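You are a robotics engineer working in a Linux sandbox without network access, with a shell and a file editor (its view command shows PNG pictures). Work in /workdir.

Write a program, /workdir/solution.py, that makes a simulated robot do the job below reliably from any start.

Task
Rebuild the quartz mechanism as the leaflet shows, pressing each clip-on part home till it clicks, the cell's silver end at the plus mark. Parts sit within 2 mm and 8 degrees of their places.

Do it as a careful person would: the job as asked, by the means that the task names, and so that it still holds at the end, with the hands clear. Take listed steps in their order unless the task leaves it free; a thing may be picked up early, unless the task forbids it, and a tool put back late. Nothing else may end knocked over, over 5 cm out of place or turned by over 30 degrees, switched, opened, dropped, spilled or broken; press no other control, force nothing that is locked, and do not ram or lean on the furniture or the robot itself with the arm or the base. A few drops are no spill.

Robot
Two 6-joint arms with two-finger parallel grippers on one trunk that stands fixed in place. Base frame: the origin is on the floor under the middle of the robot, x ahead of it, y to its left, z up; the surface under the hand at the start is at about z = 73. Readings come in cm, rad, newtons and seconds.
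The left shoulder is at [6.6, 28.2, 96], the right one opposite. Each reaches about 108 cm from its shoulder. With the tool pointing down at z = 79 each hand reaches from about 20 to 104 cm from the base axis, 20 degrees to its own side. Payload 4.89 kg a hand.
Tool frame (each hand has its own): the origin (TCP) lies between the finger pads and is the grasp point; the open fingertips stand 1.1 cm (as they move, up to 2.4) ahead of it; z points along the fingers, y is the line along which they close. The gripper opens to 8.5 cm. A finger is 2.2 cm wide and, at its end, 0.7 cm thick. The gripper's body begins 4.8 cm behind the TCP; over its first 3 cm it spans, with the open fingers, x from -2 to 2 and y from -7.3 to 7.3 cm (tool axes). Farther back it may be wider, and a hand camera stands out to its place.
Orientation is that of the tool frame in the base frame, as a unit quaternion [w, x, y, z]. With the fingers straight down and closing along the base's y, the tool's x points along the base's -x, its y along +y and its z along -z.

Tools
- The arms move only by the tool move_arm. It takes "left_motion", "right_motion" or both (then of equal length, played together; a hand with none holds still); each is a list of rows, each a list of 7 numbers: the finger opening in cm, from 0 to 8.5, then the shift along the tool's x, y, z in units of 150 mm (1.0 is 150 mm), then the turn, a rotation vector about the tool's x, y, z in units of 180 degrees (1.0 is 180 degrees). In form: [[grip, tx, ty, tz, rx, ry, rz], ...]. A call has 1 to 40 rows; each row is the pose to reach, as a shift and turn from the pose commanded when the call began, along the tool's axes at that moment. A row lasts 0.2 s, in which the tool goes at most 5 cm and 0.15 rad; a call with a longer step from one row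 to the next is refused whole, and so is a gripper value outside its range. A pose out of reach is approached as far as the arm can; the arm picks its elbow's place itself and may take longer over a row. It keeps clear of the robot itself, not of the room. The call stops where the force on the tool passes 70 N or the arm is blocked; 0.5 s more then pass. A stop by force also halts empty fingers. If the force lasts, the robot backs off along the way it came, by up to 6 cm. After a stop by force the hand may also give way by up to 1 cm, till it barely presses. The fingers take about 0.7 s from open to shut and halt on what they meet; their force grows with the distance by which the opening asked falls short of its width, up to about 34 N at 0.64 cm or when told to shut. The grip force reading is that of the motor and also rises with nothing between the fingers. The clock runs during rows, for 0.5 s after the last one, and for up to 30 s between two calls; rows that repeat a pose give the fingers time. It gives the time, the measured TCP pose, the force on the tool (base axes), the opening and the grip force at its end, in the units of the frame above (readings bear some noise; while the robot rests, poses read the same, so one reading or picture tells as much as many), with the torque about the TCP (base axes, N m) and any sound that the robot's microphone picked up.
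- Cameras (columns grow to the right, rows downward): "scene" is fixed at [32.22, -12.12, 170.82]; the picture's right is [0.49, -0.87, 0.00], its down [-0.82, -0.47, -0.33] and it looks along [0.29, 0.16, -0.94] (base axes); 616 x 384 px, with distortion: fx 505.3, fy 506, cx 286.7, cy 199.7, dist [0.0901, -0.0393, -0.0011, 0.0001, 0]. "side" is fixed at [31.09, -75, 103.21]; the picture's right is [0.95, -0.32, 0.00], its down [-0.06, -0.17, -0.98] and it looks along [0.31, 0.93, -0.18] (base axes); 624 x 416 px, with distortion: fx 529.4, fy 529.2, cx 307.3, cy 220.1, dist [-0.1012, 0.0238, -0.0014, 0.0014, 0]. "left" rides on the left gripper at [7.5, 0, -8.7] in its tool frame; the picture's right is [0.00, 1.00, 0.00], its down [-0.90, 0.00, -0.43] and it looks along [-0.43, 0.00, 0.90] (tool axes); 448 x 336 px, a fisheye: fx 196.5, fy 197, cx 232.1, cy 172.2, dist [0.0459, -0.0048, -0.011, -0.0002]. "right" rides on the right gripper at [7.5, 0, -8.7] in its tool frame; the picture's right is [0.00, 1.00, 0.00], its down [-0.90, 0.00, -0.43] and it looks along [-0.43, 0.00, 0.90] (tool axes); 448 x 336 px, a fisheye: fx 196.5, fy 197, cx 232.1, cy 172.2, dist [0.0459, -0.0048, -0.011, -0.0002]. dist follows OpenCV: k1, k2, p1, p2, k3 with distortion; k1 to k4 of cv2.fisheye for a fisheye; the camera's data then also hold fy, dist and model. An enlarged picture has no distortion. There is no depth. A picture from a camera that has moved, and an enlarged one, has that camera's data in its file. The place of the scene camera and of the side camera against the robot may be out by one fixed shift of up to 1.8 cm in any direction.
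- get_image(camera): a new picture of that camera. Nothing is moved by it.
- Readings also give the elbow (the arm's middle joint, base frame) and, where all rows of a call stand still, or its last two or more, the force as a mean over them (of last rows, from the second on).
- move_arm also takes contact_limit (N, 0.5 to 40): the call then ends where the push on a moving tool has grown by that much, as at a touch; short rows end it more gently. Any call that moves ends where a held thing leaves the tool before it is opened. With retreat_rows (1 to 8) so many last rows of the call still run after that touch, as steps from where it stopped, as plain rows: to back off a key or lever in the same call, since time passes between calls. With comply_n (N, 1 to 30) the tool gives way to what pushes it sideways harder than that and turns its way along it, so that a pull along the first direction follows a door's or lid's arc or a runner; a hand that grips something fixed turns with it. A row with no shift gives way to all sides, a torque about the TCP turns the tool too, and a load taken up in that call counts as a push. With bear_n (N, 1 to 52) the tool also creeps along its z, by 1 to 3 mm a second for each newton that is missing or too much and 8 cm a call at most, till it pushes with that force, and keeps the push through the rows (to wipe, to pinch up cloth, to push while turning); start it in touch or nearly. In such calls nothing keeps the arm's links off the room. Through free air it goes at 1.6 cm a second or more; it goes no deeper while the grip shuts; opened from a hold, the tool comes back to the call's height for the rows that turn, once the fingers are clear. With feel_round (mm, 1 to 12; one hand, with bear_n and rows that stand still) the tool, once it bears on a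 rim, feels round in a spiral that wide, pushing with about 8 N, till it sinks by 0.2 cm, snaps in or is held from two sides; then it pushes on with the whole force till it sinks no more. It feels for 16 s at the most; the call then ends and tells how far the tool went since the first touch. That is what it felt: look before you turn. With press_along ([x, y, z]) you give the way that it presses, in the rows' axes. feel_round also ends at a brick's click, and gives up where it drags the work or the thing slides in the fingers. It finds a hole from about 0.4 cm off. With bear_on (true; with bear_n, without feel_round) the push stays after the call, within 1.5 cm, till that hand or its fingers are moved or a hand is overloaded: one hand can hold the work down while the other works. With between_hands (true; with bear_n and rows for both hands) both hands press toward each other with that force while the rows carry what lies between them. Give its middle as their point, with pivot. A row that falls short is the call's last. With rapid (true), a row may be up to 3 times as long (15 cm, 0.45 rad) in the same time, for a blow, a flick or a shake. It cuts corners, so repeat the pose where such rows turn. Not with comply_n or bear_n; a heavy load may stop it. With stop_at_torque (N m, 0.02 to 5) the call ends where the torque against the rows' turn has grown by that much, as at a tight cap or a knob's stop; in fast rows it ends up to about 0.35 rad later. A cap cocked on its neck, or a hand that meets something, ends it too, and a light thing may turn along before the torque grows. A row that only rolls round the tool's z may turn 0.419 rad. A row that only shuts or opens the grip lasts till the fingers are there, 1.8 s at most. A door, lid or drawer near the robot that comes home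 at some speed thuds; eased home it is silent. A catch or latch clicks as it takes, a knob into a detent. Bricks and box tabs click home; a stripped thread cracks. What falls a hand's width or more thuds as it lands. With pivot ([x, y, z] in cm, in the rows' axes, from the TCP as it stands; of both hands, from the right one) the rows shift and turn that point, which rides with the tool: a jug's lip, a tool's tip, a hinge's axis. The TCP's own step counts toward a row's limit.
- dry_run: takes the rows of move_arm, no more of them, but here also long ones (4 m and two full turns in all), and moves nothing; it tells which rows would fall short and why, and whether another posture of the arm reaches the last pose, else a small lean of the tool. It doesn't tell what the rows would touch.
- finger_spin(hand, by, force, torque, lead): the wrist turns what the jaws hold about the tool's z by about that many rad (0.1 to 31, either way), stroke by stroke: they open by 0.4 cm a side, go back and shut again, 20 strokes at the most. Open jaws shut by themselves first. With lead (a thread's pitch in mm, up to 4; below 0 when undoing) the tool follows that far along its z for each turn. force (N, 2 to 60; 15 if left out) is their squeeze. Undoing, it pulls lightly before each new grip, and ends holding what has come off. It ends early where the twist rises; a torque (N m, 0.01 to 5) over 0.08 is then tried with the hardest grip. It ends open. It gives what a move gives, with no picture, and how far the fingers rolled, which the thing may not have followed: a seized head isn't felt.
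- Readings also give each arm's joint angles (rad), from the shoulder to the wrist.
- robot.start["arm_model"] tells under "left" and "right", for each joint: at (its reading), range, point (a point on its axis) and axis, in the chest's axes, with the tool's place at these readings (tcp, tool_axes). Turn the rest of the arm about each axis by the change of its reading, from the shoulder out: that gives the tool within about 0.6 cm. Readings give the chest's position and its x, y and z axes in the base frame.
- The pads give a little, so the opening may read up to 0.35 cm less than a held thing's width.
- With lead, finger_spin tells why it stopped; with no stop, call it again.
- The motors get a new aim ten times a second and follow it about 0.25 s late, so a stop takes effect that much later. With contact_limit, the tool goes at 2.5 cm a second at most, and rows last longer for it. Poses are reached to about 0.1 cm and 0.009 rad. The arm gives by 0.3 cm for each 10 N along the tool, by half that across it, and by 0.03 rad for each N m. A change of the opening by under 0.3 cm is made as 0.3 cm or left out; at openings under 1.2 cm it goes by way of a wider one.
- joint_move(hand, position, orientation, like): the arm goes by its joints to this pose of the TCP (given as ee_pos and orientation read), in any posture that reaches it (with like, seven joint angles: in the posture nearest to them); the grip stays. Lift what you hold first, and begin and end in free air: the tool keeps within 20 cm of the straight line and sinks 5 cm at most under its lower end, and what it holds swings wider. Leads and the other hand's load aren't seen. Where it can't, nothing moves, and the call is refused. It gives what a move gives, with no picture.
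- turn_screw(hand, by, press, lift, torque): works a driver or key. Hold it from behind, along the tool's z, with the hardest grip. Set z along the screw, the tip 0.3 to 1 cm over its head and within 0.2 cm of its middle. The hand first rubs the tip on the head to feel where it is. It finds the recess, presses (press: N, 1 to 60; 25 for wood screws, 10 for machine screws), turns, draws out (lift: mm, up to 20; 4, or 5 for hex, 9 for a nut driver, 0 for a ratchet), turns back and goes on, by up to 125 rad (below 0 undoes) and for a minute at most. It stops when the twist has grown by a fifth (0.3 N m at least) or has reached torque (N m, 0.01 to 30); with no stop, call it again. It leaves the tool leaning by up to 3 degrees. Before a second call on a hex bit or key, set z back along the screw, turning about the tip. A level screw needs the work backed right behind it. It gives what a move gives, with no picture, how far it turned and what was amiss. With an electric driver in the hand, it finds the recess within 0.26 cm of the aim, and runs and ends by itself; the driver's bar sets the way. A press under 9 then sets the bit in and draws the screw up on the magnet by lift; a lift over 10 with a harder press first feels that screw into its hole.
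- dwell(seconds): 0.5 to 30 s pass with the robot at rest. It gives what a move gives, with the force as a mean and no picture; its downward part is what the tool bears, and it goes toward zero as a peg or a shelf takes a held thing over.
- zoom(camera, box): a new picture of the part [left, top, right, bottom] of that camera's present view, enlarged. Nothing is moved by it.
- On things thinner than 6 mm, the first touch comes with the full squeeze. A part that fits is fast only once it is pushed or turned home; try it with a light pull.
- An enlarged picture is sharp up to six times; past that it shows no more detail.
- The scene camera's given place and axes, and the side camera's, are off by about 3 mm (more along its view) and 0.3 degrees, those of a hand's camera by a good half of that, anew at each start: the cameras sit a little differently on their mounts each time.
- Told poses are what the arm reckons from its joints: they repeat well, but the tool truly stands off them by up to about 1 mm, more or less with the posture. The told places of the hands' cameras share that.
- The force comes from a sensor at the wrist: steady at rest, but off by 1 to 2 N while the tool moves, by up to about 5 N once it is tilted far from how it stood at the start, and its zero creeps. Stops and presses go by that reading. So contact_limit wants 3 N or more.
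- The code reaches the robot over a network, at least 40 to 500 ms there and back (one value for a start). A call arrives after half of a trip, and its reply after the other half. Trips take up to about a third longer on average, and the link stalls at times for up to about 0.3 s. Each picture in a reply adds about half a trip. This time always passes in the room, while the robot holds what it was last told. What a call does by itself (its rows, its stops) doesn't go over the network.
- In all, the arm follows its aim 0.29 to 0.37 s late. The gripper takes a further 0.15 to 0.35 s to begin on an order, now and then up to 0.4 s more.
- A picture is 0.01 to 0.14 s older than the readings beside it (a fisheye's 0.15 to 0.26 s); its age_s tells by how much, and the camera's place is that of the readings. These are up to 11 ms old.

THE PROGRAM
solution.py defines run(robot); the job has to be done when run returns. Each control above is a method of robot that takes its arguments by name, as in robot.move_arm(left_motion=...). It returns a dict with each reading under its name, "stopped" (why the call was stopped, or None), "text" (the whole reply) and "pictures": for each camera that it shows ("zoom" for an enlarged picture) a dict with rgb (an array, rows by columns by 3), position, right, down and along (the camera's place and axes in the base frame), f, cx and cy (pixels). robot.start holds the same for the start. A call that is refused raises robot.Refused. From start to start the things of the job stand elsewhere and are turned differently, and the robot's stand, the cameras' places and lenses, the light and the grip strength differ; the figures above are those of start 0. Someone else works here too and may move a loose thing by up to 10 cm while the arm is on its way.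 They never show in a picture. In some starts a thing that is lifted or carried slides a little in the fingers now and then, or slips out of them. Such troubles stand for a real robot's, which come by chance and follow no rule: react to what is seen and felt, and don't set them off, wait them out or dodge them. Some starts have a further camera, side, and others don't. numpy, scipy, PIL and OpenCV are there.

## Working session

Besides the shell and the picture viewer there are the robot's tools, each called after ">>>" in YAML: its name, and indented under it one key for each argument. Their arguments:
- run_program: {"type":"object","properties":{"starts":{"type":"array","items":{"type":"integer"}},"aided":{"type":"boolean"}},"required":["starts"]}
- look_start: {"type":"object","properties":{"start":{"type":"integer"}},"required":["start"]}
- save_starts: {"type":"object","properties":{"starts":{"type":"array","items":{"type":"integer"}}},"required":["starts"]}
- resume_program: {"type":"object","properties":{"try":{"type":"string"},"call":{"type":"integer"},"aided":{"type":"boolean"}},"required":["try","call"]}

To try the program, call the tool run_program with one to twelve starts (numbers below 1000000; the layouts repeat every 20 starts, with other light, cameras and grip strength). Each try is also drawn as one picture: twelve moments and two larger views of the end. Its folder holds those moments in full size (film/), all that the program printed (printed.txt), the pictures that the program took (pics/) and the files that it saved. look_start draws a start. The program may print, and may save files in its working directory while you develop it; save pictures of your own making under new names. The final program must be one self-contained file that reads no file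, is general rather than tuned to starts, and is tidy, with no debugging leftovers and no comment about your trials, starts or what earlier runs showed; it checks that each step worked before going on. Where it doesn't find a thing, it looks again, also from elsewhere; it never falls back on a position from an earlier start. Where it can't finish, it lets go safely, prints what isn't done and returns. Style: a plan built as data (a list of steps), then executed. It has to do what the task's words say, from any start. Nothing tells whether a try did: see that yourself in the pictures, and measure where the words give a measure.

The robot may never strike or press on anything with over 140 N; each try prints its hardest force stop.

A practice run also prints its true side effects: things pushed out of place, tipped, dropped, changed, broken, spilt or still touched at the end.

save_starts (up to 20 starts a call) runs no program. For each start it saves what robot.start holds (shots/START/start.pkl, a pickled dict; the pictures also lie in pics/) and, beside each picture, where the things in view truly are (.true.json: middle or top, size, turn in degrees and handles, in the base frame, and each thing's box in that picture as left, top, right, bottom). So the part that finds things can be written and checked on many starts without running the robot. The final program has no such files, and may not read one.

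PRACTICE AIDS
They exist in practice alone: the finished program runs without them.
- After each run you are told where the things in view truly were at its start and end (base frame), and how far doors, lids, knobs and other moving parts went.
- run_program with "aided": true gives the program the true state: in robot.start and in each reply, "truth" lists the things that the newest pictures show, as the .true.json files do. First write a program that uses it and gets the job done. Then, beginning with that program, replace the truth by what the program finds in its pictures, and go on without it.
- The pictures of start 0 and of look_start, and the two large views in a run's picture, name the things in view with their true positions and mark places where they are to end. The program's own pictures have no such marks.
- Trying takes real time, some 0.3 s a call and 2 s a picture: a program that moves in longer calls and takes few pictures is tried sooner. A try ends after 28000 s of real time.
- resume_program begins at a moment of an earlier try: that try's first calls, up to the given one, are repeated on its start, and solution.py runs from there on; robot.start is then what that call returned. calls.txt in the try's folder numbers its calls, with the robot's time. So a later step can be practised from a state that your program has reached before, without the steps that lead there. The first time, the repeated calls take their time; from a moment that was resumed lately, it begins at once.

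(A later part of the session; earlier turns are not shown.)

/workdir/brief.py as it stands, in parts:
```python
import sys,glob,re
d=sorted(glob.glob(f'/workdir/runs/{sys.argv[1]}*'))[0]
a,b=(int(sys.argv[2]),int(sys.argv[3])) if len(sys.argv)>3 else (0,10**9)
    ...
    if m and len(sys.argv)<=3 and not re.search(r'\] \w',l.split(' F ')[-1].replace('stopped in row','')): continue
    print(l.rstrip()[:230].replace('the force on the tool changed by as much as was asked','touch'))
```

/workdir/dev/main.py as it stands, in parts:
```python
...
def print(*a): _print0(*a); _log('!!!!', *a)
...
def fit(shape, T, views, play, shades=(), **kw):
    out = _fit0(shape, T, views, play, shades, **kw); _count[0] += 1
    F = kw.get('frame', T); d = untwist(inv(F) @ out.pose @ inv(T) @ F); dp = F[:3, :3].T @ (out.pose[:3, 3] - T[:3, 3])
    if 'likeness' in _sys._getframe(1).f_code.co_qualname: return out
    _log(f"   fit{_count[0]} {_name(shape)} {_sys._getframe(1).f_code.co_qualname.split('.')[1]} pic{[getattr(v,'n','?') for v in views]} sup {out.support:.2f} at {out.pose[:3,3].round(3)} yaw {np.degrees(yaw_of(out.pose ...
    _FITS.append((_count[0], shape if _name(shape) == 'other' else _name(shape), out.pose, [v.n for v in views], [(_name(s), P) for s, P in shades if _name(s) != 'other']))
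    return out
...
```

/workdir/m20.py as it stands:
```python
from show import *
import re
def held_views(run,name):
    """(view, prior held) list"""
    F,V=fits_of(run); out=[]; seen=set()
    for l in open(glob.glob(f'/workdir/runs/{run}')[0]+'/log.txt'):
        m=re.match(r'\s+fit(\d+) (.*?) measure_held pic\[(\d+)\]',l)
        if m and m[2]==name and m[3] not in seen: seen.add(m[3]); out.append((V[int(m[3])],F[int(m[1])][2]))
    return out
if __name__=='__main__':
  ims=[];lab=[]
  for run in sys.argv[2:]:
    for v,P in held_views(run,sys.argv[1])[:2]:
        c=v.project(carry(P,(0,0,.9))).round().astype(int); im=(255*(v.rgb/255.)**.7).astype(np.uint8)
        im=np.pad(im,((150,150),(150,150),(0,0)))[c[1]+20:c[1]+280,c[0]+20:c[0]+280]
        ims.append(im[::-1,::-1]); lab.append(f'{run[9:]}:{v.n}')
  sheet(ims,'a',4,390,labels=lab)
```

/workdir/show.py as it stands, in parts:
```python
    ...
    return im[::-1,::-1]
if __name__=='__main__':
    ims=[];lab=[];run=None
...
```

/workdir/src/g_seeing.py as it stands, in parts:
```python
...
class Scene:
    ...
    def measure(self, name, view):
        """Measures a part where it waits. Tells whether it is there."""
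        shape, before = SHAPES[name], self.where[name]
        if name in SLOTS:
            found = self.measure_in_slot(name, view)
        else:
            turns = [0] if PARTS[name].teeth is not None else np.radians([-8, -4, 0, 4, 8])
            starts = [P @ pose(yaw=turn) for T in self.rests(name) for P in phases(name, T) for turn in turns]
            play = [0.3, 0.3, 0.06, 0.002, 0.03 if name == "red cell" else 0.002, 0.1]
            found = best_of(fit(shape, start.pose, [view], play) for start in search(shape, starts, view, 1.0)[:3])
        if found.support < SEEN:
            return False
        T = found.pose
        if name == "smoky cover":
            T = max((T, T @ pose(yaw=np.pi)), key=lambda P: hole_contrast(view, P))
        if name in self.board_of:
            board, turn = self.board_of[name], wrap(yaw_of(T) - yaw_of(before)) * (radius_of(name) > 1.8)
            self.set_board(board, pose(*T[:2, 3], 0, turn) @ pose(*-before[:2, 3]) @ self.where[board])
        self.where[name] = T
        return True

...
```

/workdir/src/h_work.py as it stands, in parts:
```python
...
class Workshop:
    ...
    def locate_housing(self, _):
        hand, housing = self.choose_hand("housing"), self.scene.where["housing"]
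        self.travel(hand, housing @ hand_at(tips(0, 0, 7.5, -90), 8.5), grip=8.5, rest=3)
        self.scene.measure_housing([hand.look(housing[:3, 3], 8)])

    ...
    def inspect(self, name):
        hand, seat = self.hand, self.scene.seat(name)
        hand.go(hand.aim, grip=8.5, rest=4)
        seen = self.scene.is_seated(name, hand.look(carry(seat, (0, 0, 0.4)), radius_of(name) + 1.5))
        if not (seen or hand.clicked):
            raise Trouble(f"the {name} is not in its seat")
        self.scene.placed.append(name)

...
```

>>> run_program:
  starts: [11,12,13,14,15,16,17,18,19,4]
  aided: true

```text
start 11: the program ran to its end; ended at 567 s after 376 calls; force stops 0; side effects: none; picture: runs/027_start11/film.png
truly, at the start (base frame, cm): stator plate middle [58.4, -20.4, 75.0], turned -84.0 degrees; copper coil middle [50.8, -11.0, 75.5], turned -84.0 degrees; rotor middle [51.1, 37.9, 73.9], turned 31.0 degrees; white gear middle [62.4, 7.4, 73.8], turned 96.0 degrees; yellow gear middle [38.1, 11.7, 73.7], turned 144.0 degrees; blue gear middle [44.1, 32.0, 75.5], turned -65.0 degrees; red gear middle [48.7, 22.0, 75.4], turned -65.0 degrees; green gear middle [41.3, 24.7, 75.4], turned -65.0 degrees; circuit card middle [51.2, -16.2, 74.9], turned -84.0 degrees; bridge plate middle [57.0, -12.8, 75.0], turned -84.0 degrees; gold contact middle [52.1, -21.8, 74.9], turned -84.0 degrees; silver contact middle [52.5, -26.1, 74.9], turned -84.0 degrees; smoky cover middle [64.2, 29.8, 74.1], turned -106.0 degrees; setting wheel middle [42.9, -0.9, 73.6], turned 70.0 degrees; hanger plate middle [58.6, -25.5, 75.0], turned -84.0 degrees; red cell middle [34.8, -19.0, 73.7], turned -19.0 degrees
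truly, at the end (base frame, cm): stator plate middle [52.5, 6.0, 74.6], turned -90.0 degrees; copper coil middle [52.6, 6.7, 75.2], turned -90.0 degrees; rotor middle [51.5, 5.5, 75.4], turned 60.0 degrees; white gear middle [52.7, 4.5, 75.6], turned 75.0 degrees; yellow gear middle [51.7, 3.1, 75.7], turned -150.0 degrees; blue gear middle [52.7, 1.8, 75.8], turned -35.0 degrees; red gear middle [51.5, 0.5, 75.9], turned -27.0 degrees; green gear middle [53.7, -0.1, 75.9], turned -171.0 degrees; circuit card middle [54.5, 3.5, 75.5], turned -90.0 degrees; bridge plate middle [52.0, 2.2, 76.6], turned -90.0 degrees; gold contact middle [52.1, -21.8, 74.9], turned -84.0 degrees; silver contact middle [52.7, -26.0, 75.1], turned -84.0 degrees; smoky cover middle [64.2, 29.8, 74.1], turned -106.0 degrees; setting wheel middle [42.9, -0.9, 73.6], turned 70.0 degrees; hanger plate middle [58.6, -25.5, 75.0], turned -84.0 degrees; red cell middle [34.8, -19.0, 73.7], turned -19.0 degrees
examine (green gear): the left arm was stopped on its way
press_held (silver contact): the silver contact did not click
press_held (silver contact): the silver contact did not click
press_held (silver contact): the silver contact did not click
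press_held (silver contact): the silver contact did not click
press_held (silver contact): the silver contact did not click
Not fitted: silver contact, gold contact, smoky cover, hanger plate, setting wheel, red cell
sim time 566.6 cpu 44

start 12: the program ran to its end; ended at 549 s after 337 calls; force stops 1, the hardest at 70 N; side effects: none; picture: runs/027_start12/film.png
truly, at the start (base frame, cm): stator plate middle [68.0, -21.5, 75.0], turned -83.0 degrees; copper coil middle [60.4, -12.2, 75.5], turned -83.0 degrees; rotor middle [59.9, 38.3, 73.9], turned 68.0 degrees; white gear middle [46.0, 13.7, 73.8], turned 24.0 degrees; yellow gear middle [55.3, 35.5, 73.7], turned -117.0 degrees; blue gear middle [62.0, 24.9, 75.5], turned -97.0 degrees; red gear middle [60.8, 13.9, 75.4], turned -97.0 degrees; green gear middle [55.8, 20.1, 75.4], turned -97.0 degrees; circuit card middle [60.8, -17.4, 74.9], turned -83.0 degrees; bridge plate middle [66.6, -13.9, 75.0], turned -83.0 degrees; gold contact middle [61.7, -23.0, 74.9], turned -83.0 degrees; silver contact middle [62.2, -27.2, 74.9], turned -83.0 degrees; smoky cover middle [45.1, -14.2, 74.1], turned 64.0 degrees; setting wheel middle [79.8, -21.3, 73.6], turned 111.0 degrees; hanger plate middle [68.2, -26.6, 75.0], turned -83.0 degrees; red cell middle [53.8, -11.2, 74.7], turned -119.0 degrees
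truly, at the end (base frame, cm): stator plate middle [62.6, 6.0, 74.6], turned -90.0 degrees; copper coil middle [60.4, -12.2, 75.5], turned -83.0 degrees; rotor middle [58.6, 30.0, 73.3], turned -90.0 degrees; white gear middle [46.0, 13.7, 73.8], turned 24.0 degrees; yellow gear middle [55.3, 35.5, 73.7], turned -117.0 degrees; blue gear middle [62.0, 24.9, 75.5], turned -97.0 degrees; red gear middle [60.8, 13.9, 75.4], turned -97.0 degrees; green gear middle [55.8, 20.1, 75.4], turned -97.0 degrees; circuit card middle [60.8, -17.4, 74.9], turned -83.0 degrees; bridge plate middle [66.6, -13.9, 75.0], turned -83.0 degrees; gold contact middle [61.7, -23.0, 74.9], turned -83.0 degrees; silver contact middle [62.2, -27.2, 74.9], turned -83.0 degrees; smoky cover middle [45.1, -14.2, 74.1], turned 64.0 degrees; setting wheel middle [79.8, -21.3, 73.6], turned 111.0 degrees; hanger plate middle [68.2, -26.6, 75.0], turned -83.0 degrees; red cell middle [54.0, -11.3, 74.7], turned -119.0 degrees
examine (rotor): the left arm was stopped on its way
take (rotor): the rotor is not to be found
take (rotor): the left arm was stopped on its way
take (rotor): not found: rotor
take (rotor): not found: rotor
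Not fitted: rotor, copper coil, circuit card, white gear, yellow gear, blue gear, green gear, red gear, bridge plate, silver contact, gold contact, smoky cover, hanger plate, setting wheel, red cell
sim time 548.7 cpu 114

start 13: the program ran to its end; ended at 511 s after 327 calls; force stops 0; side effects: none; picture: runs/027_start13/film.png
truly, at the start (base frame, cm): stator plate middle [73.4, -17.2, 75.0], turned -97.0 degrees; copper coil middle [68.2, -6.4, 75.5], turned -97.0 degrees; rotor middle [64.7, 17.7, 73.9], turned -140.0 degrees; white gear middle [57.4, 40.2, 73.8], turned 138.0 degrees; yellow gear middle [51.8, 16.9, 73.7], turned -142.0 degrees; blue gear middle [74.6, 35.7, 75.5], turned -105.0 degrees; red gear middle [71.7, 25.1, 75.4], turned -105.0 degrees; green gear middle [67.7, 31.9, 75.4], turned -105.0 degrees; circuit card middle [67.4, -11.5, 74.9], turned -97.0 degrees; bridge plate middle [73.8, -9.5, 75.0], turned -97.0 degrees; gold contact middle [66.9, -17.1, 74.9], turned -97.0 degrees; silver contact middle [66.4, -21.4, 74.9], turned -97.0 degrees; smoky cover middle [49.9, -18.8, 74.1], turned -62.0 degrees; setting wheel middle [56.8, 12.6, 73.6], turned 17.0 degrees; hanger plate middle [72.4, -22.2, 75.0], turned -97.0 degrees; red cell middle [67.1, -0.7, 73.7], turned -177.0 degrees
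truly, at the end (base frame, cm): stator plate middle [67.5, 10.9, 74.6], turned -91.0 degrees; copper coil middle [67.5, 11.6, 75.2], turned -90.0 degrees; rotor middle [66.5, 10.4, 75.4], turned -89.0 degrees; white gear middle [67.7, 9.4, 75.6], turned 87.0 degrees; yellow gear middle [66.7, 8.0, 75.7], turned -88.0 degrees; blue gear middle [67.8, 6.7, 75.8], turned -76.0 degrees; red gear middle [66.5, 5.4, 75.9], turned -77.0 degrees; green gear middle [68.7, 4.8, 75.9], turned -176.0 degrees; circuit card middle [69.5, 8.4, 75.5], turned -90.0 degrees; bridge plate middle [67.0, 7.1, 76.6], turned -90.0 degrees; gold contact middle [66.9, -17.1, 74.9], turned -97.0 degrees; silver contact middle [66.2, -21.3, 75.1], turned -95.0 degrees; smoky cover middle [49.9, -18.8, 74.1], turned -62.0 degrees; setting wheel middle [56.8, 12.6, 73.6], turned 17.0 degrees; hanger plate middle [72.4, -22.2, 75.0], turned -97.0 degrees; red cell middle [67.1, -0.7, 73.7], turned -177.0 degrees
press_held (silver contact): the silver contact did not click
press_held (silver contact): the silver contact did not click
press_held (silver contact): the silver contact did not click
press_held (silver contact): the silver contact did not click
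press_held (silver contact): the silver contact did not click
Not fitted: silver contact, gold contact, smoky cover, hanger plate, setting wheel, red cell
sim time 510.8 cpu 33

start 14: the program ran to its end; ended at 645 s after 391 calls; force stops 0; side effects: none; picture: runs/027_start14/film.png
truly, at the start (base frame, cm): stator plate middle [61.3, -13.2, 75.0], turned -91.0 degrees; copper coil middle [55.1, -2.9, 75.5], turned -91.0 degrees; rotor middle [66.3, 34.2, 73.9], turned 71.0 degrees; white gear middle [45.8, 35.8, 73.8], turned 18.0 degrees; yellow gear middle [69.7, 24.2, 73.7], turned 25.0 degrees; blue gear middle [58.7, 39.5, 75.5], turned -95.0 degrees; red gear middle [57.7, 28.6, 75.4], turned -95.0 degrees; green gear middle [52.7, 34.6, 75.4], turned -95.0 degrees; circuit card middle [54.8, -8.1, 74.9], turned -91.0 degrees; bridge plate middle [61.0, -5.5, 75.0], turned -91.0 degrees; gold contact middle [54.9, -13.8, 74.9], turned -91.0 degrees; silver contact middle [54.8, -18.0, 74.9], turned -91.0 degrees; smoky cover middle [41.4, 7.9, 74.1], turned 142.0 degrees; setting wheel middle [50.4, 7.2, 73.6], turned -151.0 degrees; hanger plate middle [60.9, -18.3, 75.0], turned -91.0 degrees; red cell middle [40.7, -7.3, 73.7], turned -11.0 degrees
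truly, at the end (base frame, cm): stator plate middle [57.5, 15.9, 74.6], turned -90.0 degrees; copper coil middle [57.5, 16.7, 75.2], turned -90.0 degrees; rotor middle [56.5, 15.4, 75.4], turned 102.0 degrees; white gear middle [57.7, 14.4, 75.6], turned -31.0 degrees; yellow gear middle [56.7, 13.0, 75.7], turned 60.0 degrees; blue gear middle [57.8, 11.7, 75.8], turned -77.0 degrees; red gear middle [56.4, 10.4, 75.9], turned -66.0 degrees; green gear middle [58.7, 9.8, 75.9], turned -179.0 degrees; circuit card middle [59.5, 13.4, 75.5], turned -90.0 degrees; bridge plate middle [57.0, 12.1, 76.6], turned -91.0 degrees; gold contact middle [62.4, 10.1, 75.4], turned -90.0 degrees; silver contact middle [62.4, 15.4, 75.4], turned -91.0 degrees; smoky cover middle [57.2, 12.7, 76.0], turned -90.0 degrees; setting wheel middle [58.7, 9.8, 77.7], turned -131.0 degrees; hanger plate middle [65.4, 12.7, 74.6], turned -90.0 degrees; red cell middle [62.4, 12.7, 75.8], turned -90.0 degrees
The mechanism is rebuilt.
sim time 645.2 cpu 38

start 15: the program ran to its end; ended at 549 s after 329 calls; force stops 1, the hardest at 70 N; side effects: none; picture: runs/027_start15/film.png
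truly, at the start (base frame, cm): stator plate middle [60.1, -20.8, 75.0], turned -88.0 degrees; copper coil middle [53.3, -10.9, 75.5], turned -88.0 degrees; rotor middle [41.8, -1.7, 73.9], turned 161.0 degrees; white gear middle [36.3, 4.7, 75.7], turned -86.0 degrees; yellow gear middle [37.2, 28.8, 73.7], turned 81.0 degrees; blue gear middle [58.5, 28.0, 75.5], turned -116.0 degrees; red gear middle [53.7, 18.1, 75.4], turned -116.0 degrees; green gear middle [51.1, 25.5, 75.4], turned -116.0 degrees; circuit card middle [53.3, -16.1, 74.9], turned -88.0 degrees; bridge plate middle [59.4, -13.1, 75.0], turned -88.0 degrees; gold contact middle [53.7, -21.7, 74.9], turned -88.0 degrees; silver contact middle [53.8, -26.0, 74.9], turned -88.0 degrees; smoky cover middle [39.6, 9.1, 74.1], turned 97.0 degrees; setting wheel middle [51.3, -31.9, 73.6], turned 78.0 degrees; hanger plate middle [59.9, -25.9, 75.0], turned -88.0 degrees; red cell middle [49.0, -23.8, 74.7], turned 59.0 degrees
truly, at the end (base frame, cm): stator plate middle [52.6, 5.9, 74.6], turned -90.0 degrees; copper coil middle [52.6, 6.7, 75.2], turned -90.0 degrees; rotor middle [51.5, 5.5, 75.4], turned 148.0 degrees; white gear middle [36.3, 4.7, 75.7], turned -86.0 degrees; yellow gear middle [37.2, 28.8, 73.7], turned 81.0 degrees; blue gear middle [58.5, 28.0, 75.5], turned -116.0 degrees; red gear middle [53.7, 18.1, 75.4], turned -116.0 degrees; green gear middle [51.1, 25.5, 75.4], turned -116.0 degrees; circuit card middle [54.6, 3.5, 75.5], turned -90.0 degrees; bridge plate middle [59.4, -13.1, 75.0], turned -88.0 degrees; gold contact middle [53.7, -21.7, 74.9], turned -88.0 degrees; silver contact middle [53.8, -26.0, 74.9], turned -88.0 degrees; smoky cover middle [39.6,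 9.1, 74.1], turned 97.0 degrees; setting wheel middle [51.3, -31.9, 73.6], turned 78.0 degrees; hanger plate middle [59.9, -25.9, 75.0], turned -88.0 degrees; red cell middle [48.9, -23.7, 74.7], turned 59.0 degrees
take (white gear): the fingers missed the white gear
take (white gear): the white gear is not to be found
take (white gear): the fingers missed the white gear
take (white gear): the right arm was stopped on its way
take (white gear): the left arm was stopped on its way
Not fitted: white gear, yellow gear, blue gear, green gear, red gear, bridge plate, silver contact, gold contact, smoky cover, hanger plate, setting wheel, red cell
sim time 548.7 cpu 79

start 16: the program ran to its end; ended at 547 s after 362 calls; force stops 0; side effects: none; picture: runs/027_start16/film.png
truly, at the start (base frame, cm): stator plate middle [76.8, -18.3, 75.0], turned -95.0 degrees; copper coil middle [71.4, -7.6, 75.5], turned -95.0 degrees; rotor middle [59.4, 31.2, 73.9], turned -110.0 degrees; white gear middle [60.0, 8.0, 73.8], turned 77.0 degrees; yellow gear middle [53.0, 21.0, 73.7], turned -143.0 degrees; blue gear middle [81.9, 28.6, 75.5], turned -76.0 degrees; red gear middle [84.6, 17.9, 75.4], turned -76.0 degrees; green gear middle [77.9, 21.8, 75.4], turned -76.0 degrees; circuit card middle [70.7, -12.8, 74.9], turned -95.0 degrees; bridge plate middle [77.1, -10.6, 75.0], turned -95.0 degrees; gold contact middle [70.4, -18.4, 74.9], turned -95.0 degrees; silver contact middle [70.0, -22.6, 74.9], turned -95.0 degrees; smoky cover middle [63.2, 20.7, 74.1], turned 74.0 degrees; setting wheel middle [88.3, -22.9, 73.6], turned 113.0 degrees; hanger plate middle [76.0, -23.3, 75.0], turned -95.0 degrees; red cell middle [57.4, -5.0, 73.7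], turned 176.0 degrees
truly, at the end (base frame, cm): stator plate middle [72.6, 6.0, 74.6], turned -90.0 degrees; copper coil middle [72.5, 6.7, 75.2], turned -90.0 degrees; rotor middle [71.5, 5.5, 75.4], turned -70.0 degrees; white gear middle [72.7, 4.5, 75.6], turned 60.0 degrees; yellow gear middle [71.7, 3.0, 75.7], turned -92.0 degrees; blue gear middle [72.8, 1.8, 75.8], turned -44.0 degrees; red gear middle [71.5, 0.5, 75.9], turned -35.0 degrees; green gear middle [73.7, -0.1, 75.9], turned -144.0 degrees; circuit card middle [74.5, 3.5, 75.5], turned -90.0 degrees; bridge plate middle [72.0, 2.2, 76.6], turned -90.0 degrees; gold contact middle [70.5, -18.4, 75.3], turned -94.0 degrees; silver contact middle [77.4, 5.4, 75.4], turned -90.0 degrees; smoky cover middle [63.2, 20.7, 74.1], turned 74.0 degrees; setting wheel middle [88.3, -22.9, 73.6], turned 113.0 degrees; hanger plate middle [76.0, -23.4, 75.0], turned -95.0 degrees; red cell middle [57.4, -5.0, 73.7], turned 176.0 degrees
press_held (gold contact): the gold contact did not click
press_held (gold contact): the gold contact did not click
press_held (gold contact): the gold contact did not click
press_held (gold contact): the gold contact did not click
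press_held (gold contact): the gold contact did not click
Not fitted: gold contact, smoky cover, hanger plate, setting wheel, red cell
sim time 546.7 cpu 38

start 17: the program ran to its end; ended at 744 s after 514 calls; force stops 0; side effects: none; picture: runs/027_start17/film.png
truly, at the start (base frame, cm): stator plate middle [56.0, -30.6, 75.0], turned -90.0 degrees; copper coil middle [49.6, -20.4, 75.5], turned -90.0 degrees; rotor middle [32.8, -3.9, 73.9], turned -74.0 degrees; white gear middle [61.3, 14.0, 73.8], turned 153.0 degrees; yellow gear middle [38.9, 21.5, 73.7], turned 131.0 degrees; blue gear middle [46.6, 14.6, 75.5], turned -90.0 degrees; red gear middle [46.6, 3.6, 75.4], turned -90.0 degrees; green gear middle [41.0, 9.1, 75.4], turned -90.0 degrees; circuit card middle [49.4, -25.6, 74.9], turned -90.0 degrees; bridge plate middle [55.6, -22.8, 75.0], turned -90.0 degrees; gold contact middle [49.6, -31.3, 74.9], turned -90.0 degrees; silver contact middle [49.6, -35.5, 74.9], turned -90.0 degrees; smoky cover middle [38.2, -8.7, 74.1], turned -120.0 degrees; setting wheel middle [61.2, -20.2, 73.6], turned -121.0 degrees; hanger plate middle [55.7, -35.6, 75.0], turned -90.0 degrees; red cell middle [36.0, -26.9, 73.7], turned 28.0 degrees
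truly, at the end (base frame, cm): stator plate middle [52.5, -4.1, 74.6], turned -90.0 degrees; copper coil middle [52.5, -3.3, 75.2], turned -90.0 degrees; rotor middle [51.5, -4.5, 75.4], turned -74.0 degrees; white gear middle [52.7, -5.5, 75.6], turned 122.0 degrees; yellow gear middle [51.7, -7.0, 75.7], turned -169.0 degrees; blue gear middle [52.8, -8.2, 75.8], turned -6.0 degrees; red gear middle [51.5, -9.5, 75.9], turned -100.0 degrees; green gear middle [53.7, -10.1, 75.9], turned 114.0 degrees; circuit card middle [54.5, -6.5, 75.5], turned -90.0 degrees; bridge plate middle [52.0, -7.8, 76.6], turned -90.0 degrees; gold contact middle [57.4, -9.9, 75.4], turned -90.0 degrees; silver contact middle [57.4, -4.5, 75.4], turned -91.0 degrees; smoky cover middle [52.2, -7.2, 76.0], turned -90.0 degrees; setting wheel middle [53.7, -10.1, 77.7], turned -131.0 degrees; hanger plate middle [60.4, -7.2, 74.6], turned -91.0 degrees; red cell middle [57.4, -7.2, 75.8], turned -90.0 degrees
take (white gear): the fingers missed the white gear
examine (blue gear): the left arm was stopped on its way
examine (green gear): the right arm was stopped on its way
The mechanism is rebuilt.
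sim time 743.5 cpu 63

start 18: the program ran to its end; ended at 771 s after 404 calls; force stops 0; side effects: none; picture: runs/027_start18/film.png
truly, at the start (base frame, cm): stator plate middle [72.9, -22.8, 75.0], turned -88.0 degrees; copper coil middle [66.1, -12.8, 75.5], turned -88.0 degrees; rotor middle [81.9, -4.4, 73.9], turned -144.0 degrees; white gear middle [57.2, 16.1, 73.8], turned 23.0 degrees; yellow gear middle [79.7, 15.2, 73.7], turned 143.0 degrees; blue gear middle [75.6, 33.3, 75.5], turned -92.0 degrees; red gear middle [75.2, 22.3, 75.4], turned -92.0 degrees; green gear middle [69.8, 28.0, 75.4], turned -92.0 degrees; circuit card middle [66.1, -18.0, 74.9], turned -88.0 degrees; bridge plate middle [72.1, -15.1, 75.0], turned -88.0 degrees; gold contact middle [66.5, -23.7, 74.9], turned -88.0 degrees; silver contact middle [66.6, -27.9, 74.9], turned -88.0 degrees; smoky cover middle [58.3, 1.9, 74.1], turned -129.0 degrees; setting wheel middle [83.6, -17.3, 73.6], turned 155.0 degrees; hanger plate middle [72.7, -27.8, 75.0], turned -88.0 degrees; red cell middle [54.4, -10.6, 73.7], turned 54.0 degrees
truly, at the end (base frame, cm): stator plate middle [72.6, 5.9, 74.6], turned -90.0 degrees; copper coil middle [72.6, 6.6, 75.2], turned -90.0 degrees; rotor middle [71.6, 5.4, 75.4], turned -121.0 degrees; white gear middle [72.8, 4.4, 75.6], turned -59.0 degrees; yellow gear middle [71.8, 3.0, 75.7], turned -170.0 degrees; blue gear middle [72.9, 1.7, 75.8], turned -61.0 degrees; red gear middle [71.5, 0.4, 75.9], turned -63.0 degrees; green gear middle [73.8, -0.2, 75.9], turned -163.0 degrees; circuit card middle [74.6, 3.4, 75.5], turned -90.0 degrees; bridge plate middle [72.0, 2.1, 76.6], turned -90.0 degrees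; gold contact middle [77.4, 0.1, 75.4], turned -89.0 degrees; silver contact middle [77.4, 5.4, 75.4], turned -90.0 degrees; smoky cover middle [72.3, 2.7, 76.0], turned -90.0 degrees; setting wheel middle [73.8, -0.2, 77.7], turned 145.0 degrees; hanger plate middle [80.5, 2.7, 74.6], turned -90.0 degrees; red cell middle [77.4, 2.7, 75.8], turned -90.0 degrees
The mechanism is rebuilt.
sim time 770.8 cpu 38

start 19: the program ran to its end; ended at 639 s after 400 calls; force stops 0; side effects: none; picture: runs/027_start19/film.png
truly, at the start (base frame, cm): stator plate middle [60.6, -17.2, 75.0], turned -101.0 degrees; copper coil middle [56.3, -6.0, 75.5], turned -101.0 degrees; rotor middle [37.6, 18.5, 73.9], turned 31.0 degrees; white gear middle [65.0, 37.7, 73.8], turned 148.0 degrees; yellow gear middle [47.0, 29.4, 73.7], turned -86.0 degrees; blue gear middle [68.3, 30.0, 75.5], turned -103.0 degrees; red gear middle [65.9, 19.3, 75.4], turned -103.0 degrees; green gear middle [61.7, 25.9, 75.4], turned -103.0 degrees; circuit card middle [55.0, -11.1, 74.9], turned -101.0 degrees; bridge plate middle [61.6, -9.5, 75.0], turned -101.0 degrees; gold contact middle [54.1, -16.6, 74.9], turned -101.0 degrees; silver contact middle [53.3, -20.8, 74.9], turned -101.0 degrees; smoky cover middle [44.2, 17.6, 74.1], turned 101.0 degrees; setting wheel middle [38.6, -2.7, 73.6], turned 2.0 degrees; hanger plate middle [59.2, -22.1, 75.0], turned -101.0 degrees; red cell middle [46.5, -18.3, 74.7], turned 109.0 degrees
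truly, at the end (base frame, cm): stator plate middle [57.5, 10.9, 74.6], turned -90.0 degrees; copper coil middle [57.5, 11.7, 75.2], turned -90.0 degrees; rotor middle [56.5, 10.4, 75.4], turned 91.0 degrees; white gear middle [57.7, 9.5, 75.6], turned 97.0 degrees; yellow gear middle [56.7, 8.0, 75.7], turned -46.0 degrees; blue gear middle [57.7, 6.7, 75.8], turned -75.0 degrees; red gear middle [56.4, 5.5, 75.9], turned -63.0 degrees; green gear middle [58.7, 4.9, 75.9], turned -176.0 degrees; circuit card middle [59.5, 8.5, 75.5], turned -90.0 degrees; bridge plate middle [57.0, 7.2, 76.6], turned -91.0 degrees; gold contact middle [62.4, 5.1, 75.4], turned -90.0 degrees; silver contact middle [62.4, 10.4, 75.4], turned -90.0 degrees; smoky cover middle [57.2, 7.8, 76.0], turned -90.0 degrees; setting wheel middle [58.7, 4.9, 77.7], turned 43.0 degrees; hanger plate middle [65.4, 7.8, 74.6], turned -90.0 degrees; red cell middle [62.4, 7.7, 75.8], turned -90.0 degrees
The mechanism is rebuilt.
sim time 638.4 cpu 38

start 4: the program ran to its end; ended at 634 s after 405 calls; force stops 0; side effects: none; picture: runs/027_start4/film.png
truly, at the start (base frame, cm): stator plate middle [57.1, -16.6, 75.0], turned -83.0 degrees; copper coil middle [49.5, -7.3, 75.5], turned -83.0 degrees; rotor middle [61.9, 9.6, 73.9], turned 100.0 degrees; white gear middle [64.4, 20.3, 73.8], turned 177.0 degrees; yellow gear middle [31.7, 10.0, 73.7], turned -169.0 degrees; blue gear middle [55.8, 39.4, 75.5], turned -81.0 degrees; red gear middle [57.6, 28.5, 75.4], turned -81.0 degrees; green gear middle [51.2, 33.1, 75.4], turned -81.0 degrees; circuit card middle [49.9, -12.5, 74.9], turned -83.0 degrees; bridge plate middle [55.7, -8.9, 75.0], turned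 -83.0 degrees; gold contact middle [50.8, -18.1, 74.9], turned -83.0 degrees; silver contact middle [51.3, -22.3, 74.9], turned -83.0 degrees; smoky cover middle [39.2, 20.9, 74.1], turned -54.0 degrees; setting wheel middle [38.9, -0.4, 73.6], turned 146.0 degrees; hanger plate middle [57.4, -21.6, 75.0], turned -83.0 degrees; red cell middle [34.7, -16.6, 73.7], turned 45.0 degrees
truly, at the end (base frame, cm): stator plate middle [52.5, 10.9, 74.6], turned -89.0 degrees; copper coil middle [52.5, 11.6, 75.2], turned -89.0 degrees; rotor middle [51.5, 10.5, 75.4], turned 151.0 degrees; white gear middle [52.7, 9.4, 75.6], turned 148.0 degrees; yellow gear middle [51.7, 8.0, 75.7], turned -93.0 degrees; blue gear middle [52.8, 6.8, 75.8], turned -61.0 degrees; red gear middle [51.5, 5.5, 75.9], turned -50.0 degrees; green gear middle [53.7, 4.9, 75.9], turned -160.0 degrees; circuit card middle [54.5, 8.5, 75.5], turned -90.0 degrees; bridge plate middle [52.0, 7.2, 76.6], turned -91.0 degrees; gold contact middle [57.4, 5.1, 75.4], turned -90.0 degrees; silver contact middle [57.4, 10.4, 75.4], turned -91.0 degrees; smoky cover middle [52.2, 7.8, 76.0], turned -90.0 degrees; setting wheel middle [53.7, 4.9, 77.7], turned -174.0 degrees; hanger plate middle [60.4, 7.8, 74.6], turned -90.0 degrees; red cell middle [57.4, 7.8, 75.8], turned -90.0 degrees
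The mechanism is rebuilt.
sim time 634.3 cpu 39
```

```bash
cd /workdir && for s in 11 12 15 17; do echo "--- $s"; grep -B4 -A2 "stopped on its way" runs/027_start$s/log.txt | cut -c1-330; done
```

```text
--- 11
 c184 t289 l n3 g0.00  -> [41.28, 24.68, 80.29] gap 0.56 F [-0.7, 0.0, -0.3] 
== examine green gear c184 t289
   HOME [53.688 -0.161 78.377]
 c185 t292 l n12 g0.00  -> [42.77, -1.18, 83.36] gap 0.0 F [-0.16, -1.06, -0.16] stopped in row 11 (left hand): the held thing left the tool
!!!! examine (green gear): the left arm was stopped on its way
== recover green gear c185 t292
 c186 t294 l n2 g0.65  -> [42.79, -1.15, 83.37] gap 0.6 F [-0.31, 0.34, 0.13] 
--- 12
 c60 t115 l n3 g0.00  -> [59.94, 38.31, 79.39] gap 0.55 F [-0.6, 0.2, -0.8] 
== examine rotor c60 t115
   HOME [61.532  5.463 78.382]
 c61 t118 l n11 g0.00  -> [62.84, 21.64, 83.39] gap 0.0 F [-0.7, 0.7, -0.4] stopped in row 6 (left hand): the held thing left the tool
!!!! examine (rotor): the left arm was stopped on its way
== recover rotor c61 t118
 c62 t120 l n2 g0.65  -> [62.83, 21.64, 83.38] gap 0.6 F [-0.55, 0.81, -0.33] 
--
!!!! take (rotor): the rotor is not to be found
== recover rotor c144 t244
== take rotor c144 t244
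 c145 t255 l n17 g3.00  -> [92.4, 34.66, 83.75] gap 3.05 F [-0.6, 0.4, 0.2] stops so far: 1, the hardest at 70 N | stopped in row 15 (left hand): the force on the tool passed its limit at 70 N (the readings are from after the stop)
!!!! take (rotor): the left arm was stopped on its way
== recover rotor c145 t255
 c146 t257 l n4 g3.00  -> [92.43, 34.64, 84.72] gap 3.05 F [-0.3, 0.0, -0.8] stops so far: 1, the hardest at 70 N
--- 15
   LIKELIEST setting wheel 0.39 [ 51.5 -31.5  73. ]
   find smoky cover 0.73 [39.7  9.2 74. ] 96
   LIKELIEST smoky cover 0.4 [39.7  9.2 74. ]
 c271 t453 r n15 g3.00  -> [78.48, -25.85, 83.41] gap 3.0 F [0.4, 0.5, 0.2] stops so far: 1, the hardest at 70 N | stopped in row 13 (right hand): the force on the tool passed its limit at 70 N (the readings are from after the stop)
!!!! take (white gear): the right arm was stopped on its way
== recover white gear c271 t453
 c272 t455 r n4 g3.00  -> [78.47, -25.83, 84.42] gap 3.0 F [0.5, 0.6, -0.6] stops so far: 1, the hardest at 70 N
--
   LIKELIEST setting wheel 0.37 [ 51.5 -31.5  73. ]
   find smoky cover 0.73 [39.7  9.2 74. ] 96
   LIKELIEST smoky cover 0.42 [39.7  9.2 74. ]
 c327 t543 l n22 g3.00  -> [87.3, 20.59, 108.96] gap 2.95 F [0.3, 0.2, 0.5] stops so far: 1, the hardest at 70 N
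!!!! take (white gear): the left arm was stopped on its way
== recover white gear c327 t543
 c328 t545 l n4 g3.00  -> [87.2, 20.7, 109.47] gap 2.95 F [-0.2, 0.3, 0.7] stops so far: 1, the hardest at 70 N
--- 17
 c205 t298 l n3 g0.00  -> [46.48, 14.65, 80.48] gap 0.53 F [0.6, 0.1, 0.0] 
== examine blue gear c205 t298
   HOME [52.657 -8.225 78.392]
 c206 t300 l n10 g0.00  -> [50.01, 8.02, 83.44] gap 0.0 F [0.5, 0.0, 0.1] stopped in row 5 (left hand): the held thing left the tool
!!!! examine (blue gear): the left arm was stopped on its way
== recover blue gear c206 t300
 c207 t301 l n2 g0.65  -> [50.01, 8.0, 83.46] gap 0.6 F [0.07, 0.25, -0.31] 
--
 c264 t383 r n3 g0.00  -> [41.01, 9.06, 80.28] gap 0.55 F [0.0, 0.1, -0.9] 
== examine green gear c264 t383
   HOME [ 53.558 -10.118  78.366]
 c265 t385 r n18 g0.00  -> [41.49, 4.24, 83.39] gap 0.0 F [0.1, 0.1, -0.6] stopped in row 5 (right hand): the held thing left the tool
!!!! examine (green gear): the right arm was stopped on its way
== recover green gear c265 t385
 c266 t386 r n2 g0.65  -> [41.48, 4.24, 83.39] gap 0.6 F [0.02, 0.3, -0.59] 
```

```bash
cd /workdir && cat > sm.py <<'EOF'
"""sm.py RUN [-v]: per-part summary of logs"""
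import sys,glob,re,numpy as np
def parse(d):
    parts=[];cur=None;act=None
    for l in open(d+'/log.txt'):
        m=re.match(r'== (\w+) (.*) c(\d+) t(\d+)',l)
        if m:
            act=m[1]
            if act=='take': cur=dict(name=m[2],c=int(m[3]),t=int(m[4]),probes=0,sight=[],held=[],hous=[],snap=None,notes=[],hole=[],seat=None,arm='?',last=None,true=[]); parts.append(cur)
            continue
        if cur is None: continue
        if l.startswith('!!!!'): cur['notes'].append(l[5:].strip().split('): ')[-1][:60])
        m=re.match(r'\s+fit(\d+) (.*?) (measure\w*|is_seated) pic\[.*?\] sup (\S+) at \[(.*?)\] yaw (\S+) d \[(.*?)\]',l)
        if m:
            sup=float(m[4]); k=m[3]
            if k in('measure','measure_in_slot'): cur['sight'].append(sup)
            elif k=='measure_housing': cur['hous'].append(sup)
            elif k=='is_seated': cur['seat']=sup
        m=re.match(r'\s+HOLE (\S+)',l)
        if m: cur['hole'].append(float(m[1]))
        m=re.match(r'\s+HELD .*change \[(.*?)\] tilt \[(.*?)\] sup (\S+) pic (\d+)',l)
        if m: cur['held'].append((np.array(m[1].split(),float),np.array(m[2].split(),float),float(m[3]),int(m[4]),act))
        m=re.match(r' c(\d+) t(\d+) (\w) n(\d+) .*F \[(.*?)\](.*)',l)
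        if m:
            F=float(m[5].split(',')[2]); cur['t1']=int(m[2])
            if act=='insert': cur['arm']=m[3]; cur['probes']+=m[4]=='7'
            if 'heard' in m[6]:
                cur['snap']=f"{act[-4:]}{max(F,cur['last'] or 0):.0f}" if 'snap' in m[6] else cur['snap']
                if 'heard: snap' not in m[6]: cur['notes'].append(f'c{m[1]} '+m[6][m[6].index('heard'):].strip()[:40])
            if 'stopped' in m[6] and 'as was asked' not in m[6]: cur['notes'].append(f'c{m[1]} '+m[6][m[6].index('stopped'):].strip()[8:70])
            cur['last']=F
    return parts
if __name__=='__main__':
  full='-v' in sys.argv
  for d in sorted(glob.glob(f'/workdir/runs/{sys.argv[1]}*'),key=lambda d:int(d.split('start')[1])):
    P=parse(d); out=[]
    for p in P:
        H=p['held']; ch=[np.abs(h[0]).max() for h in H]; s=max(p['sight'],default=0)
        odd=p['notes'] or p['probes']>2 or max(ch[1:],default=0)>.09 or max(ch[:1],default=0)>.16 or (p['sight'] and s<.5) or (H and H[0][2]<.45) or min(p['hous'],default=1)<.55 or (p['seat'] or 0)<.45 or (p['hole'] and abs(p['hole'][0]-p['hole'][1])<.12) or (p['snap'] or '').startswith('home')
        if full or odd: out.append(f"  c{p['c']} {p['name'][:8]} {p['arm']} see{s:.2f}{p['hole'] or ''} held[{' '.join(f'{h[4][0]}{h[3]}:{h[2]:.2f}~{c:.2f}' for h,c in zip(H,ch))}] H{p['hous']} pr{p['probes']} {p['snap'] or ''} seat{p['seat']} {' | '.join(p['notes'])}")
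    print(d.split('/')[-1],'probes',''.join(str(min(p['probes'],9)) for p in P)); print('\n'.join(out)) if out else 0
EOF
python3 sm.py 027 | cut -c1-220
```

```text
027_start4 probes 1111111111111111
  c238 silver c r see0.85 held[e251:0.84~0.17 l253:0.63~0.01] H[0.78] pr1 held21 seat0.7 
  c378 red cell l see0.84 held[e389:0.70~0.01 l391:0.79~0.00] H[0.72] pr1 held12 seat0.79 The mechanism is rebuilt.
027_start11 probes 1111111011111111
  c177 green ge ? see0.93 held[] H[] pr0  seatNone c185 in row 11 (left hand): the held thing left the tool | the left arm was stopped on its way
  c280 silver c r see0.86 held[e289:0.82~0.26 l291:0.92~0.55 l293:0.89~0.01 l295:0.53~0.06] H[0.77] pr1  seatNone the silver contact did not click
  c305 silver c r see0.00 held[e307:0.90~0.14 l309:0.74~0.04] H[0.74] pr1  seatNone the silver contact did not click
  c321 silver c r see0.00 held[e323:0.70~0.05 l325:0.65~0.03] H[0.79] pr1  seatNone the silver contact did not click
  c339 silver c r see0.00 held[e341:0.68~0.04 l343:0.78~0.03] H[0.75] pr1  seatNone the silver contact did not click
  c356 silver c r see0.00 held[e358:0.74~0.00 l360:0.83~0.03] H[0.79] pr1  seatNone the silver contact did not click | Not fitted: silver contact, gold contact, smoky cover, hange
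027_start12 probes 100000
  c51 rotor ? see0.88 held[] H[] pr0  seatNone c61 in row 6 (left hand): the held thing left the tool | the left arm was stopped on its way
  c63 rotor ? see0.32 held[] H[] pr0  seatNone the rotor is not to be found
  c144 rotor ? see0.00 held[] H[] pr0  seatNone c145 in row 15 (left hand): the force on the tool passed its limit  | the left arm was stopped on its way
  c146 rotor ? see0.35 held[] H[] pr0  seatNone not found: rotor
  c271 rotor ? see0.00 held[] H[] pr0  seatNone not found: rotor | Not fitted: rotor, copper coil, circuit card, white gear, ye
027_start13 probes 111111111111111
  c240 silver c r see0.93 held[e252:0.94~0.30 l254:0.59~0.01] H[0.76] pr1  seatNone the silver contact did not click
  c265 silver c r see0.00 held[e267:0.87~1.04 l269:0.80~0.00] H[0.78] pr1  seatNone the silver contact did not click
  c280 silver c r see0.00 held[e282:0.66~0.00 l284:0.78~0.01] H[0.78] pr1  seatNone the silver contact did not click
  c293 silver c r see0.00 held[e295:0.69~0.00 l297:0.79~0.01] H[0.77] pr1  seatNone the silver contact did not click
  c307 silver c r see0.00 held[e309:0.65~0.00 l311:0.89~0.01] H[0.8] pr1  seatNone the silver contact did not click | Not fitted: silver contact, gold contact, smoky cover, hange
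027_start14 probes 1111111111111111
  c366 red cell l see0.93 held[e376:0.72~0.03 l378:0.86~0.00] H[0.63] pr1 held5 seat0.92 The mechanism is rebuilt.
027_start15 probes 111100000
  c113 white ge ? see0.42 held[] H[] pr0  seatNone the fingers missed the white gear
  c124 white ge ? see0.35 held[] H[] pr0  seatNone the white gear is not to be found
  c205 white ge ? see0.40 held[] H[] pr0  seatNone the fingers missed the white gear
  c216 white ge ? see0.38 held[] H[] pr0  seatNone c271 in row 13 (right hand): the force on the tool passed its limit | the right arm was stopped on its way
  c272 white ge ? see0.06 held[] H[] pr0  seatNone the left arm was stopped on its way | Not fitted: white gear, yellow gear, blue gear, green gear, 
027_start16 probes 1111111111111111
  c51 rotor l see0.80 held[e62:0.44~0.00 l64:0.52~0.01] H[0.78] pr1  seat0.86 
  c264 gold con r see0.77 held[e276:0.92~0.32 l278:0.86~0.02] H[0.74] pr1  seatNone the gold contact did not click
  c290 gold con r see0.00 held[e292:0.81~0.01 l294:0.69~0.01] H[0.75] pr1  seatNone the gold contact did not click
  c308 gold con r see0.00 held[e310:0.77~0.06 l312:0.71~0.02] H[0.73] pr1  seatNone the gold contact did not click
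  c324 gold con r see0.00 held[e326:0.76~0.04 l328:0.74~0.03] H[0.77] pr1  seatNone the gold contact did not click
  c340 gold con r see0.00 held[e342:0.65~0.03 l344:0.81~0.09 l346:0.69~0.02 l348:0.63~0.04] H[0.77] pr1  seatNone the gold contact did not click | Not fitted: gold contact, smoky cover, hanger plate, setting
027_start17 probes 1111011010111111111
  c118 white ge ? see0.96 held[] H[] pr0  seatNone the fingers missed the white gear
  c198 blue gea ? see0.93 held[] H[] pr0  seatNone c206 in row 5 (left hand): the held thing left the tool | the left arm was stopped on its way
  c256 green ge ? see0.91 held[] H[] pr0  seatNone c265 in row 5 (right hand): the held thing left the tool | the right arm was stopped on its way
  c489 red cell r see0.93 held[e499:0.77~0.07 l501:0.82~0.01] H[0.57] pr1 held12 seat0.88 The mechanism is rebuilt.
027_start18 probes 1111111111111111
  c239 silver c r see0.88 held[e248:0.80~0.08 l250:0.79~0.16 l252:0.83~0.02 l254:0.68~0.01] H[0.72] pr1 held15 seat0.79 
  c378 red cell r see0.88 held[e388:0.68~0.04 l390:0.86~0.01] H[0.59] pr1 held16 seat0.79 The mechanism is rebuilt.
027_start19 probes 1111111111111111
  c374 red cell l see0.80 held[e385:0.75~0.01 l387:0.80~0.01] H[0.61] pr1 held15 seat0.76 The mechanism is rebuilt.
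```

```bash
cd /workdir && for s in 11 13; do echo "--- $s"; awk '/== take silver/{n++} n==1' runs/027_start$s/log.txt | grep -v "   fit" | sed 's/the force on the tool changed by as much as was asked/touch/' | cut -c1-170 | sed -n '5,40p'; done; python3 m20.py "silver contact" 027_start11 027_start13 027_start4 027_start18
```

```text
--- 11
 c285 t444 r n3 g1.13 con4.0 -> [52.71, -25.92, 77.82] gap 1.12 F [0.3, 0.4, 1.4] 
 c286 t445 r n2 g0.00  -> [52.72, -25.93, 77.83] gap 0.12 F [0.32, 0.11, 1.46] 
 c287 t446 r n3 g0.00  -> [52.68, -25.93, 80.29] gap 0.12 F [0.9, -0.4, 0.1] 
== examine silver contact c287 t446
   HOME [57.652  5.601 78.287]
 c288 t450 r n12 g0.00  -> [59.64, 6.62, 83.39] gap 0.12 F [0.85, -0.05, 1.35] 
   HELD silver contact [-0.019 -0.112 -4.066] change [-0.257  0.02  -0.246] tilt [3.3 3.3] sup 0.82 pic 289
   TRUE [59.5, 6.4, 80.5] 2 inhand [ 0.14 -0.04 -2.9 ] seen [ 0.03 -0.06 -3.17]
== line_up silver contact c289 t450
   HOME [57.631  5.528 78.53 ]
 c290 t452 r n6 g0.00  -> [57.67, 5.48, 79.5] gap 0.12 F [0.68, -0.06, 0.78] 
   HELD silver contact [-0.57  -0.244 -4.247] change [-0.551 -0.132 -0.181] tilt [15.8 -1.3] sup 0.92 pic 291
   TRUE [57.3, 5.4, 76.6] 3 inhand [ 0.2  -0.08 -2.92] seen [-0.33 -0.26 -3.38]
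   HOME [57.631  5.528 78.53 ]
 c292 t454 r n5 g0.00  -> [60.66, 5.5, 83.39] gap 0.12 F [0.56, 0.16, 0.99] 
   HELD silver contact [-0.015 -0.119 -4.065] change [ 0.005 -0.007  0.   ] tilt [3.4 3. ] sup 0.89 pic 293
   TRUE [60.3, 5.4, 80.5] 3 inhand [ 0.19 -0.06 -2.91] seen [ 0.04 -0.07 -3.17]
   HOME [57.644  5.505 78.529]
 c294 t457 r n6 g0.00  -> [57.62, 5.55, 79.51] gap 0.12 F [0.71, 0.15, 0.67] 
   HELD silver contact [-0.016 -0.183 -4.063] change [-0.001 -0.064  0.002] tilt [3.4 4.7] sup 0.53 pic 295
   TRUE [57.2, 5.4, 76.6] 3 inhand [ 0.26 -0.01 -2.93] seen [ 0.04 -0.11 -3.17]
   HOME [57.621  5.566 78.496]
 c297 t459 r n3 g0.00  -> [57.68, 5.57, 79.2] gap 0.12 F [0.35, 0.24, 0.45] 
== insert silver contact c297 t459
 c298 t461 r n7 g0.00  -> [57.65, 5.52, 78.79] gap 0.12 F [0.6, -0.1, 5.0] 
 c299 t462 r n2 g0.00  -> [57.65, 5.52, 78.79] gap 0.12 F [0.3, 0.0, 4.9] 
== press_held silver contact c299 t462
 c300 t464 r n3 g0.00  -> [57.67, 5.57, 78.79] gap 0.12 F [-1.23, -0.19, 11.16] 
 c301 t465 r n3 g0.00  -> [57.68, 5.61, 78.77] gap 0.12 F [-0.14, -0.1, 14.91] 
 c302 t466 r n3 g0.00  -> [57.76, 5.6, 78.69] gap 0.12 F [1.44, -0.5, 18.01] 
 c303 t468 r n3 g0.00  -> [57.88, 5.6, 78.58] gap 0.16 F [2.63, -1.07, 21.24] 
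 c304 t469 r n2 g0.00  -> [57.9, 5.59, 78.55] gap 0.16 F [0.4, 0.2, 0.8] 
!!!! press_held (silver contact): the silver contact did not click
== recover silver contact c304 t469
 c305 t471 r n6 g0.00  -> [57.9, 5.59, 83.42] gap 0.16 F [0.1, -0.6, 0.6] 
--- 13
 c246 t394 r n7 g1.13 con4.0 -> [66.6, -21.32, 79.11] gap 1.12 F [0.6, 0.5, 0.4] 
 c247 t396 r n3 g1.13  -> [66.59, -21.32, 79.12] gap 1.12 F [0.44, 0.35, 0.65] 
 c248 t397 r n3 g1.13 con4.0 -> [66.6, -21.3, 77.84] gap 1.12 F [0.7, 0.5, 0.5] 
 c249 t399 r n2 g0.00  -> [66.6, -21.31, 77.84] gap 0.11 F [0.48, 0.07, 0.68] 
 c250 t400 r n3 g0.00  -> [66.59, -21.33, 80.33] gap 0.11 F [0.5, 0.3, 0.0] 
== examine silver contact c250 t400
   HOME [72.725 10.561 78.298]
 c251 t403 r n11 g0.00  -> [74.71, 4.58, 83.29] gap 0.11 F [0.21, 0.41, 0.78] 
   HELD silver contact [ 0.006 -0.11  -4.109] change [-0.296  0.022 -0.279] tilt [2.8 3.8] sup 0.94 pic 252
   TRUE [74.5, 4.4, 80.4] 1 inhand [ 0.2  -0.07 -2.9 ] seen [ 0.05 -0.05 -3.21]
== line_up silver contact c252 t403
   HOME [72.632 10.531 78.572]
 c253 t406 r n7 g0.00  -> [72.67, 10.53, 79.52] gap 0.11 F [0.41, 0.43, 0.37] 
   HELD silver contact [ 0.018 -0.118 -4.109] change [ 0.012 -0.008  0.001] tilt [2.7 4.1] sup 0.59 pic 254
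   TRUE [72.3, 10.4, 76.6] 3 inhand [ 0.24 -0.08 -2.94] seen [ 0.06 -0.05 -3.21]
   HOME [72.599 10.523 78.574]
 c256 t408 r n3 g0.00  -> [72.59, 10.47, 79.31] gap 0.11 F [0.5, 0.27, 0.67] 
== insert silver contact c256 t408
 c257 t411 r n7 g0.00  -> [72.69, 10.52, 78.78] gap 0.11 F [0.4, 0.0, 5.0] 
 c258 t412 r n2 g0.00  -> [72.69, 10.52, 78.78] gap 0.11 F [0.3, -0.1, 4.7] 
== press_held silver contact c258 t412
 c259 t413 r n3 g0.00  -> [72.7, 10.54, 78.77] gap 0.11 F [-0.47, -0.13, 9.74] 
 c260 t415 r n3 g0.00  -> [72.71, 10.53, 78.76] gap 0.11 F [0.3, -0.1, 13.18] 
 c261 t416 r n3 g0.00  -> [72.8, 10.55, 78.67] gap 0.15 F [2.14, -0.43, 15.65] 
 c262 t417 r n3 g0.00  -> [72.93, 10.5, 78.55] gap 0.15 F [4.36, -0.52, 18.31] 
 c263 t419 r n3 g0.00  -> [73.1, 10.52, 78.12] gap 0.2 F [8.16, 0.01, 15.05] 
 c264 t420 r n2 g0.00  -> [73.12, 10.52, 78.11] gap 0.2 F [0.9, 0.0, 1.5] 
!!!! press_held (silver contact): the silver contact did not click
== recover silver contact c264 t420
 c265 t422 r n6 g0.00  -> [73.12, 10.54, 83.31] gap 0.2 F [0.6, 0.1, 0.4] 
```

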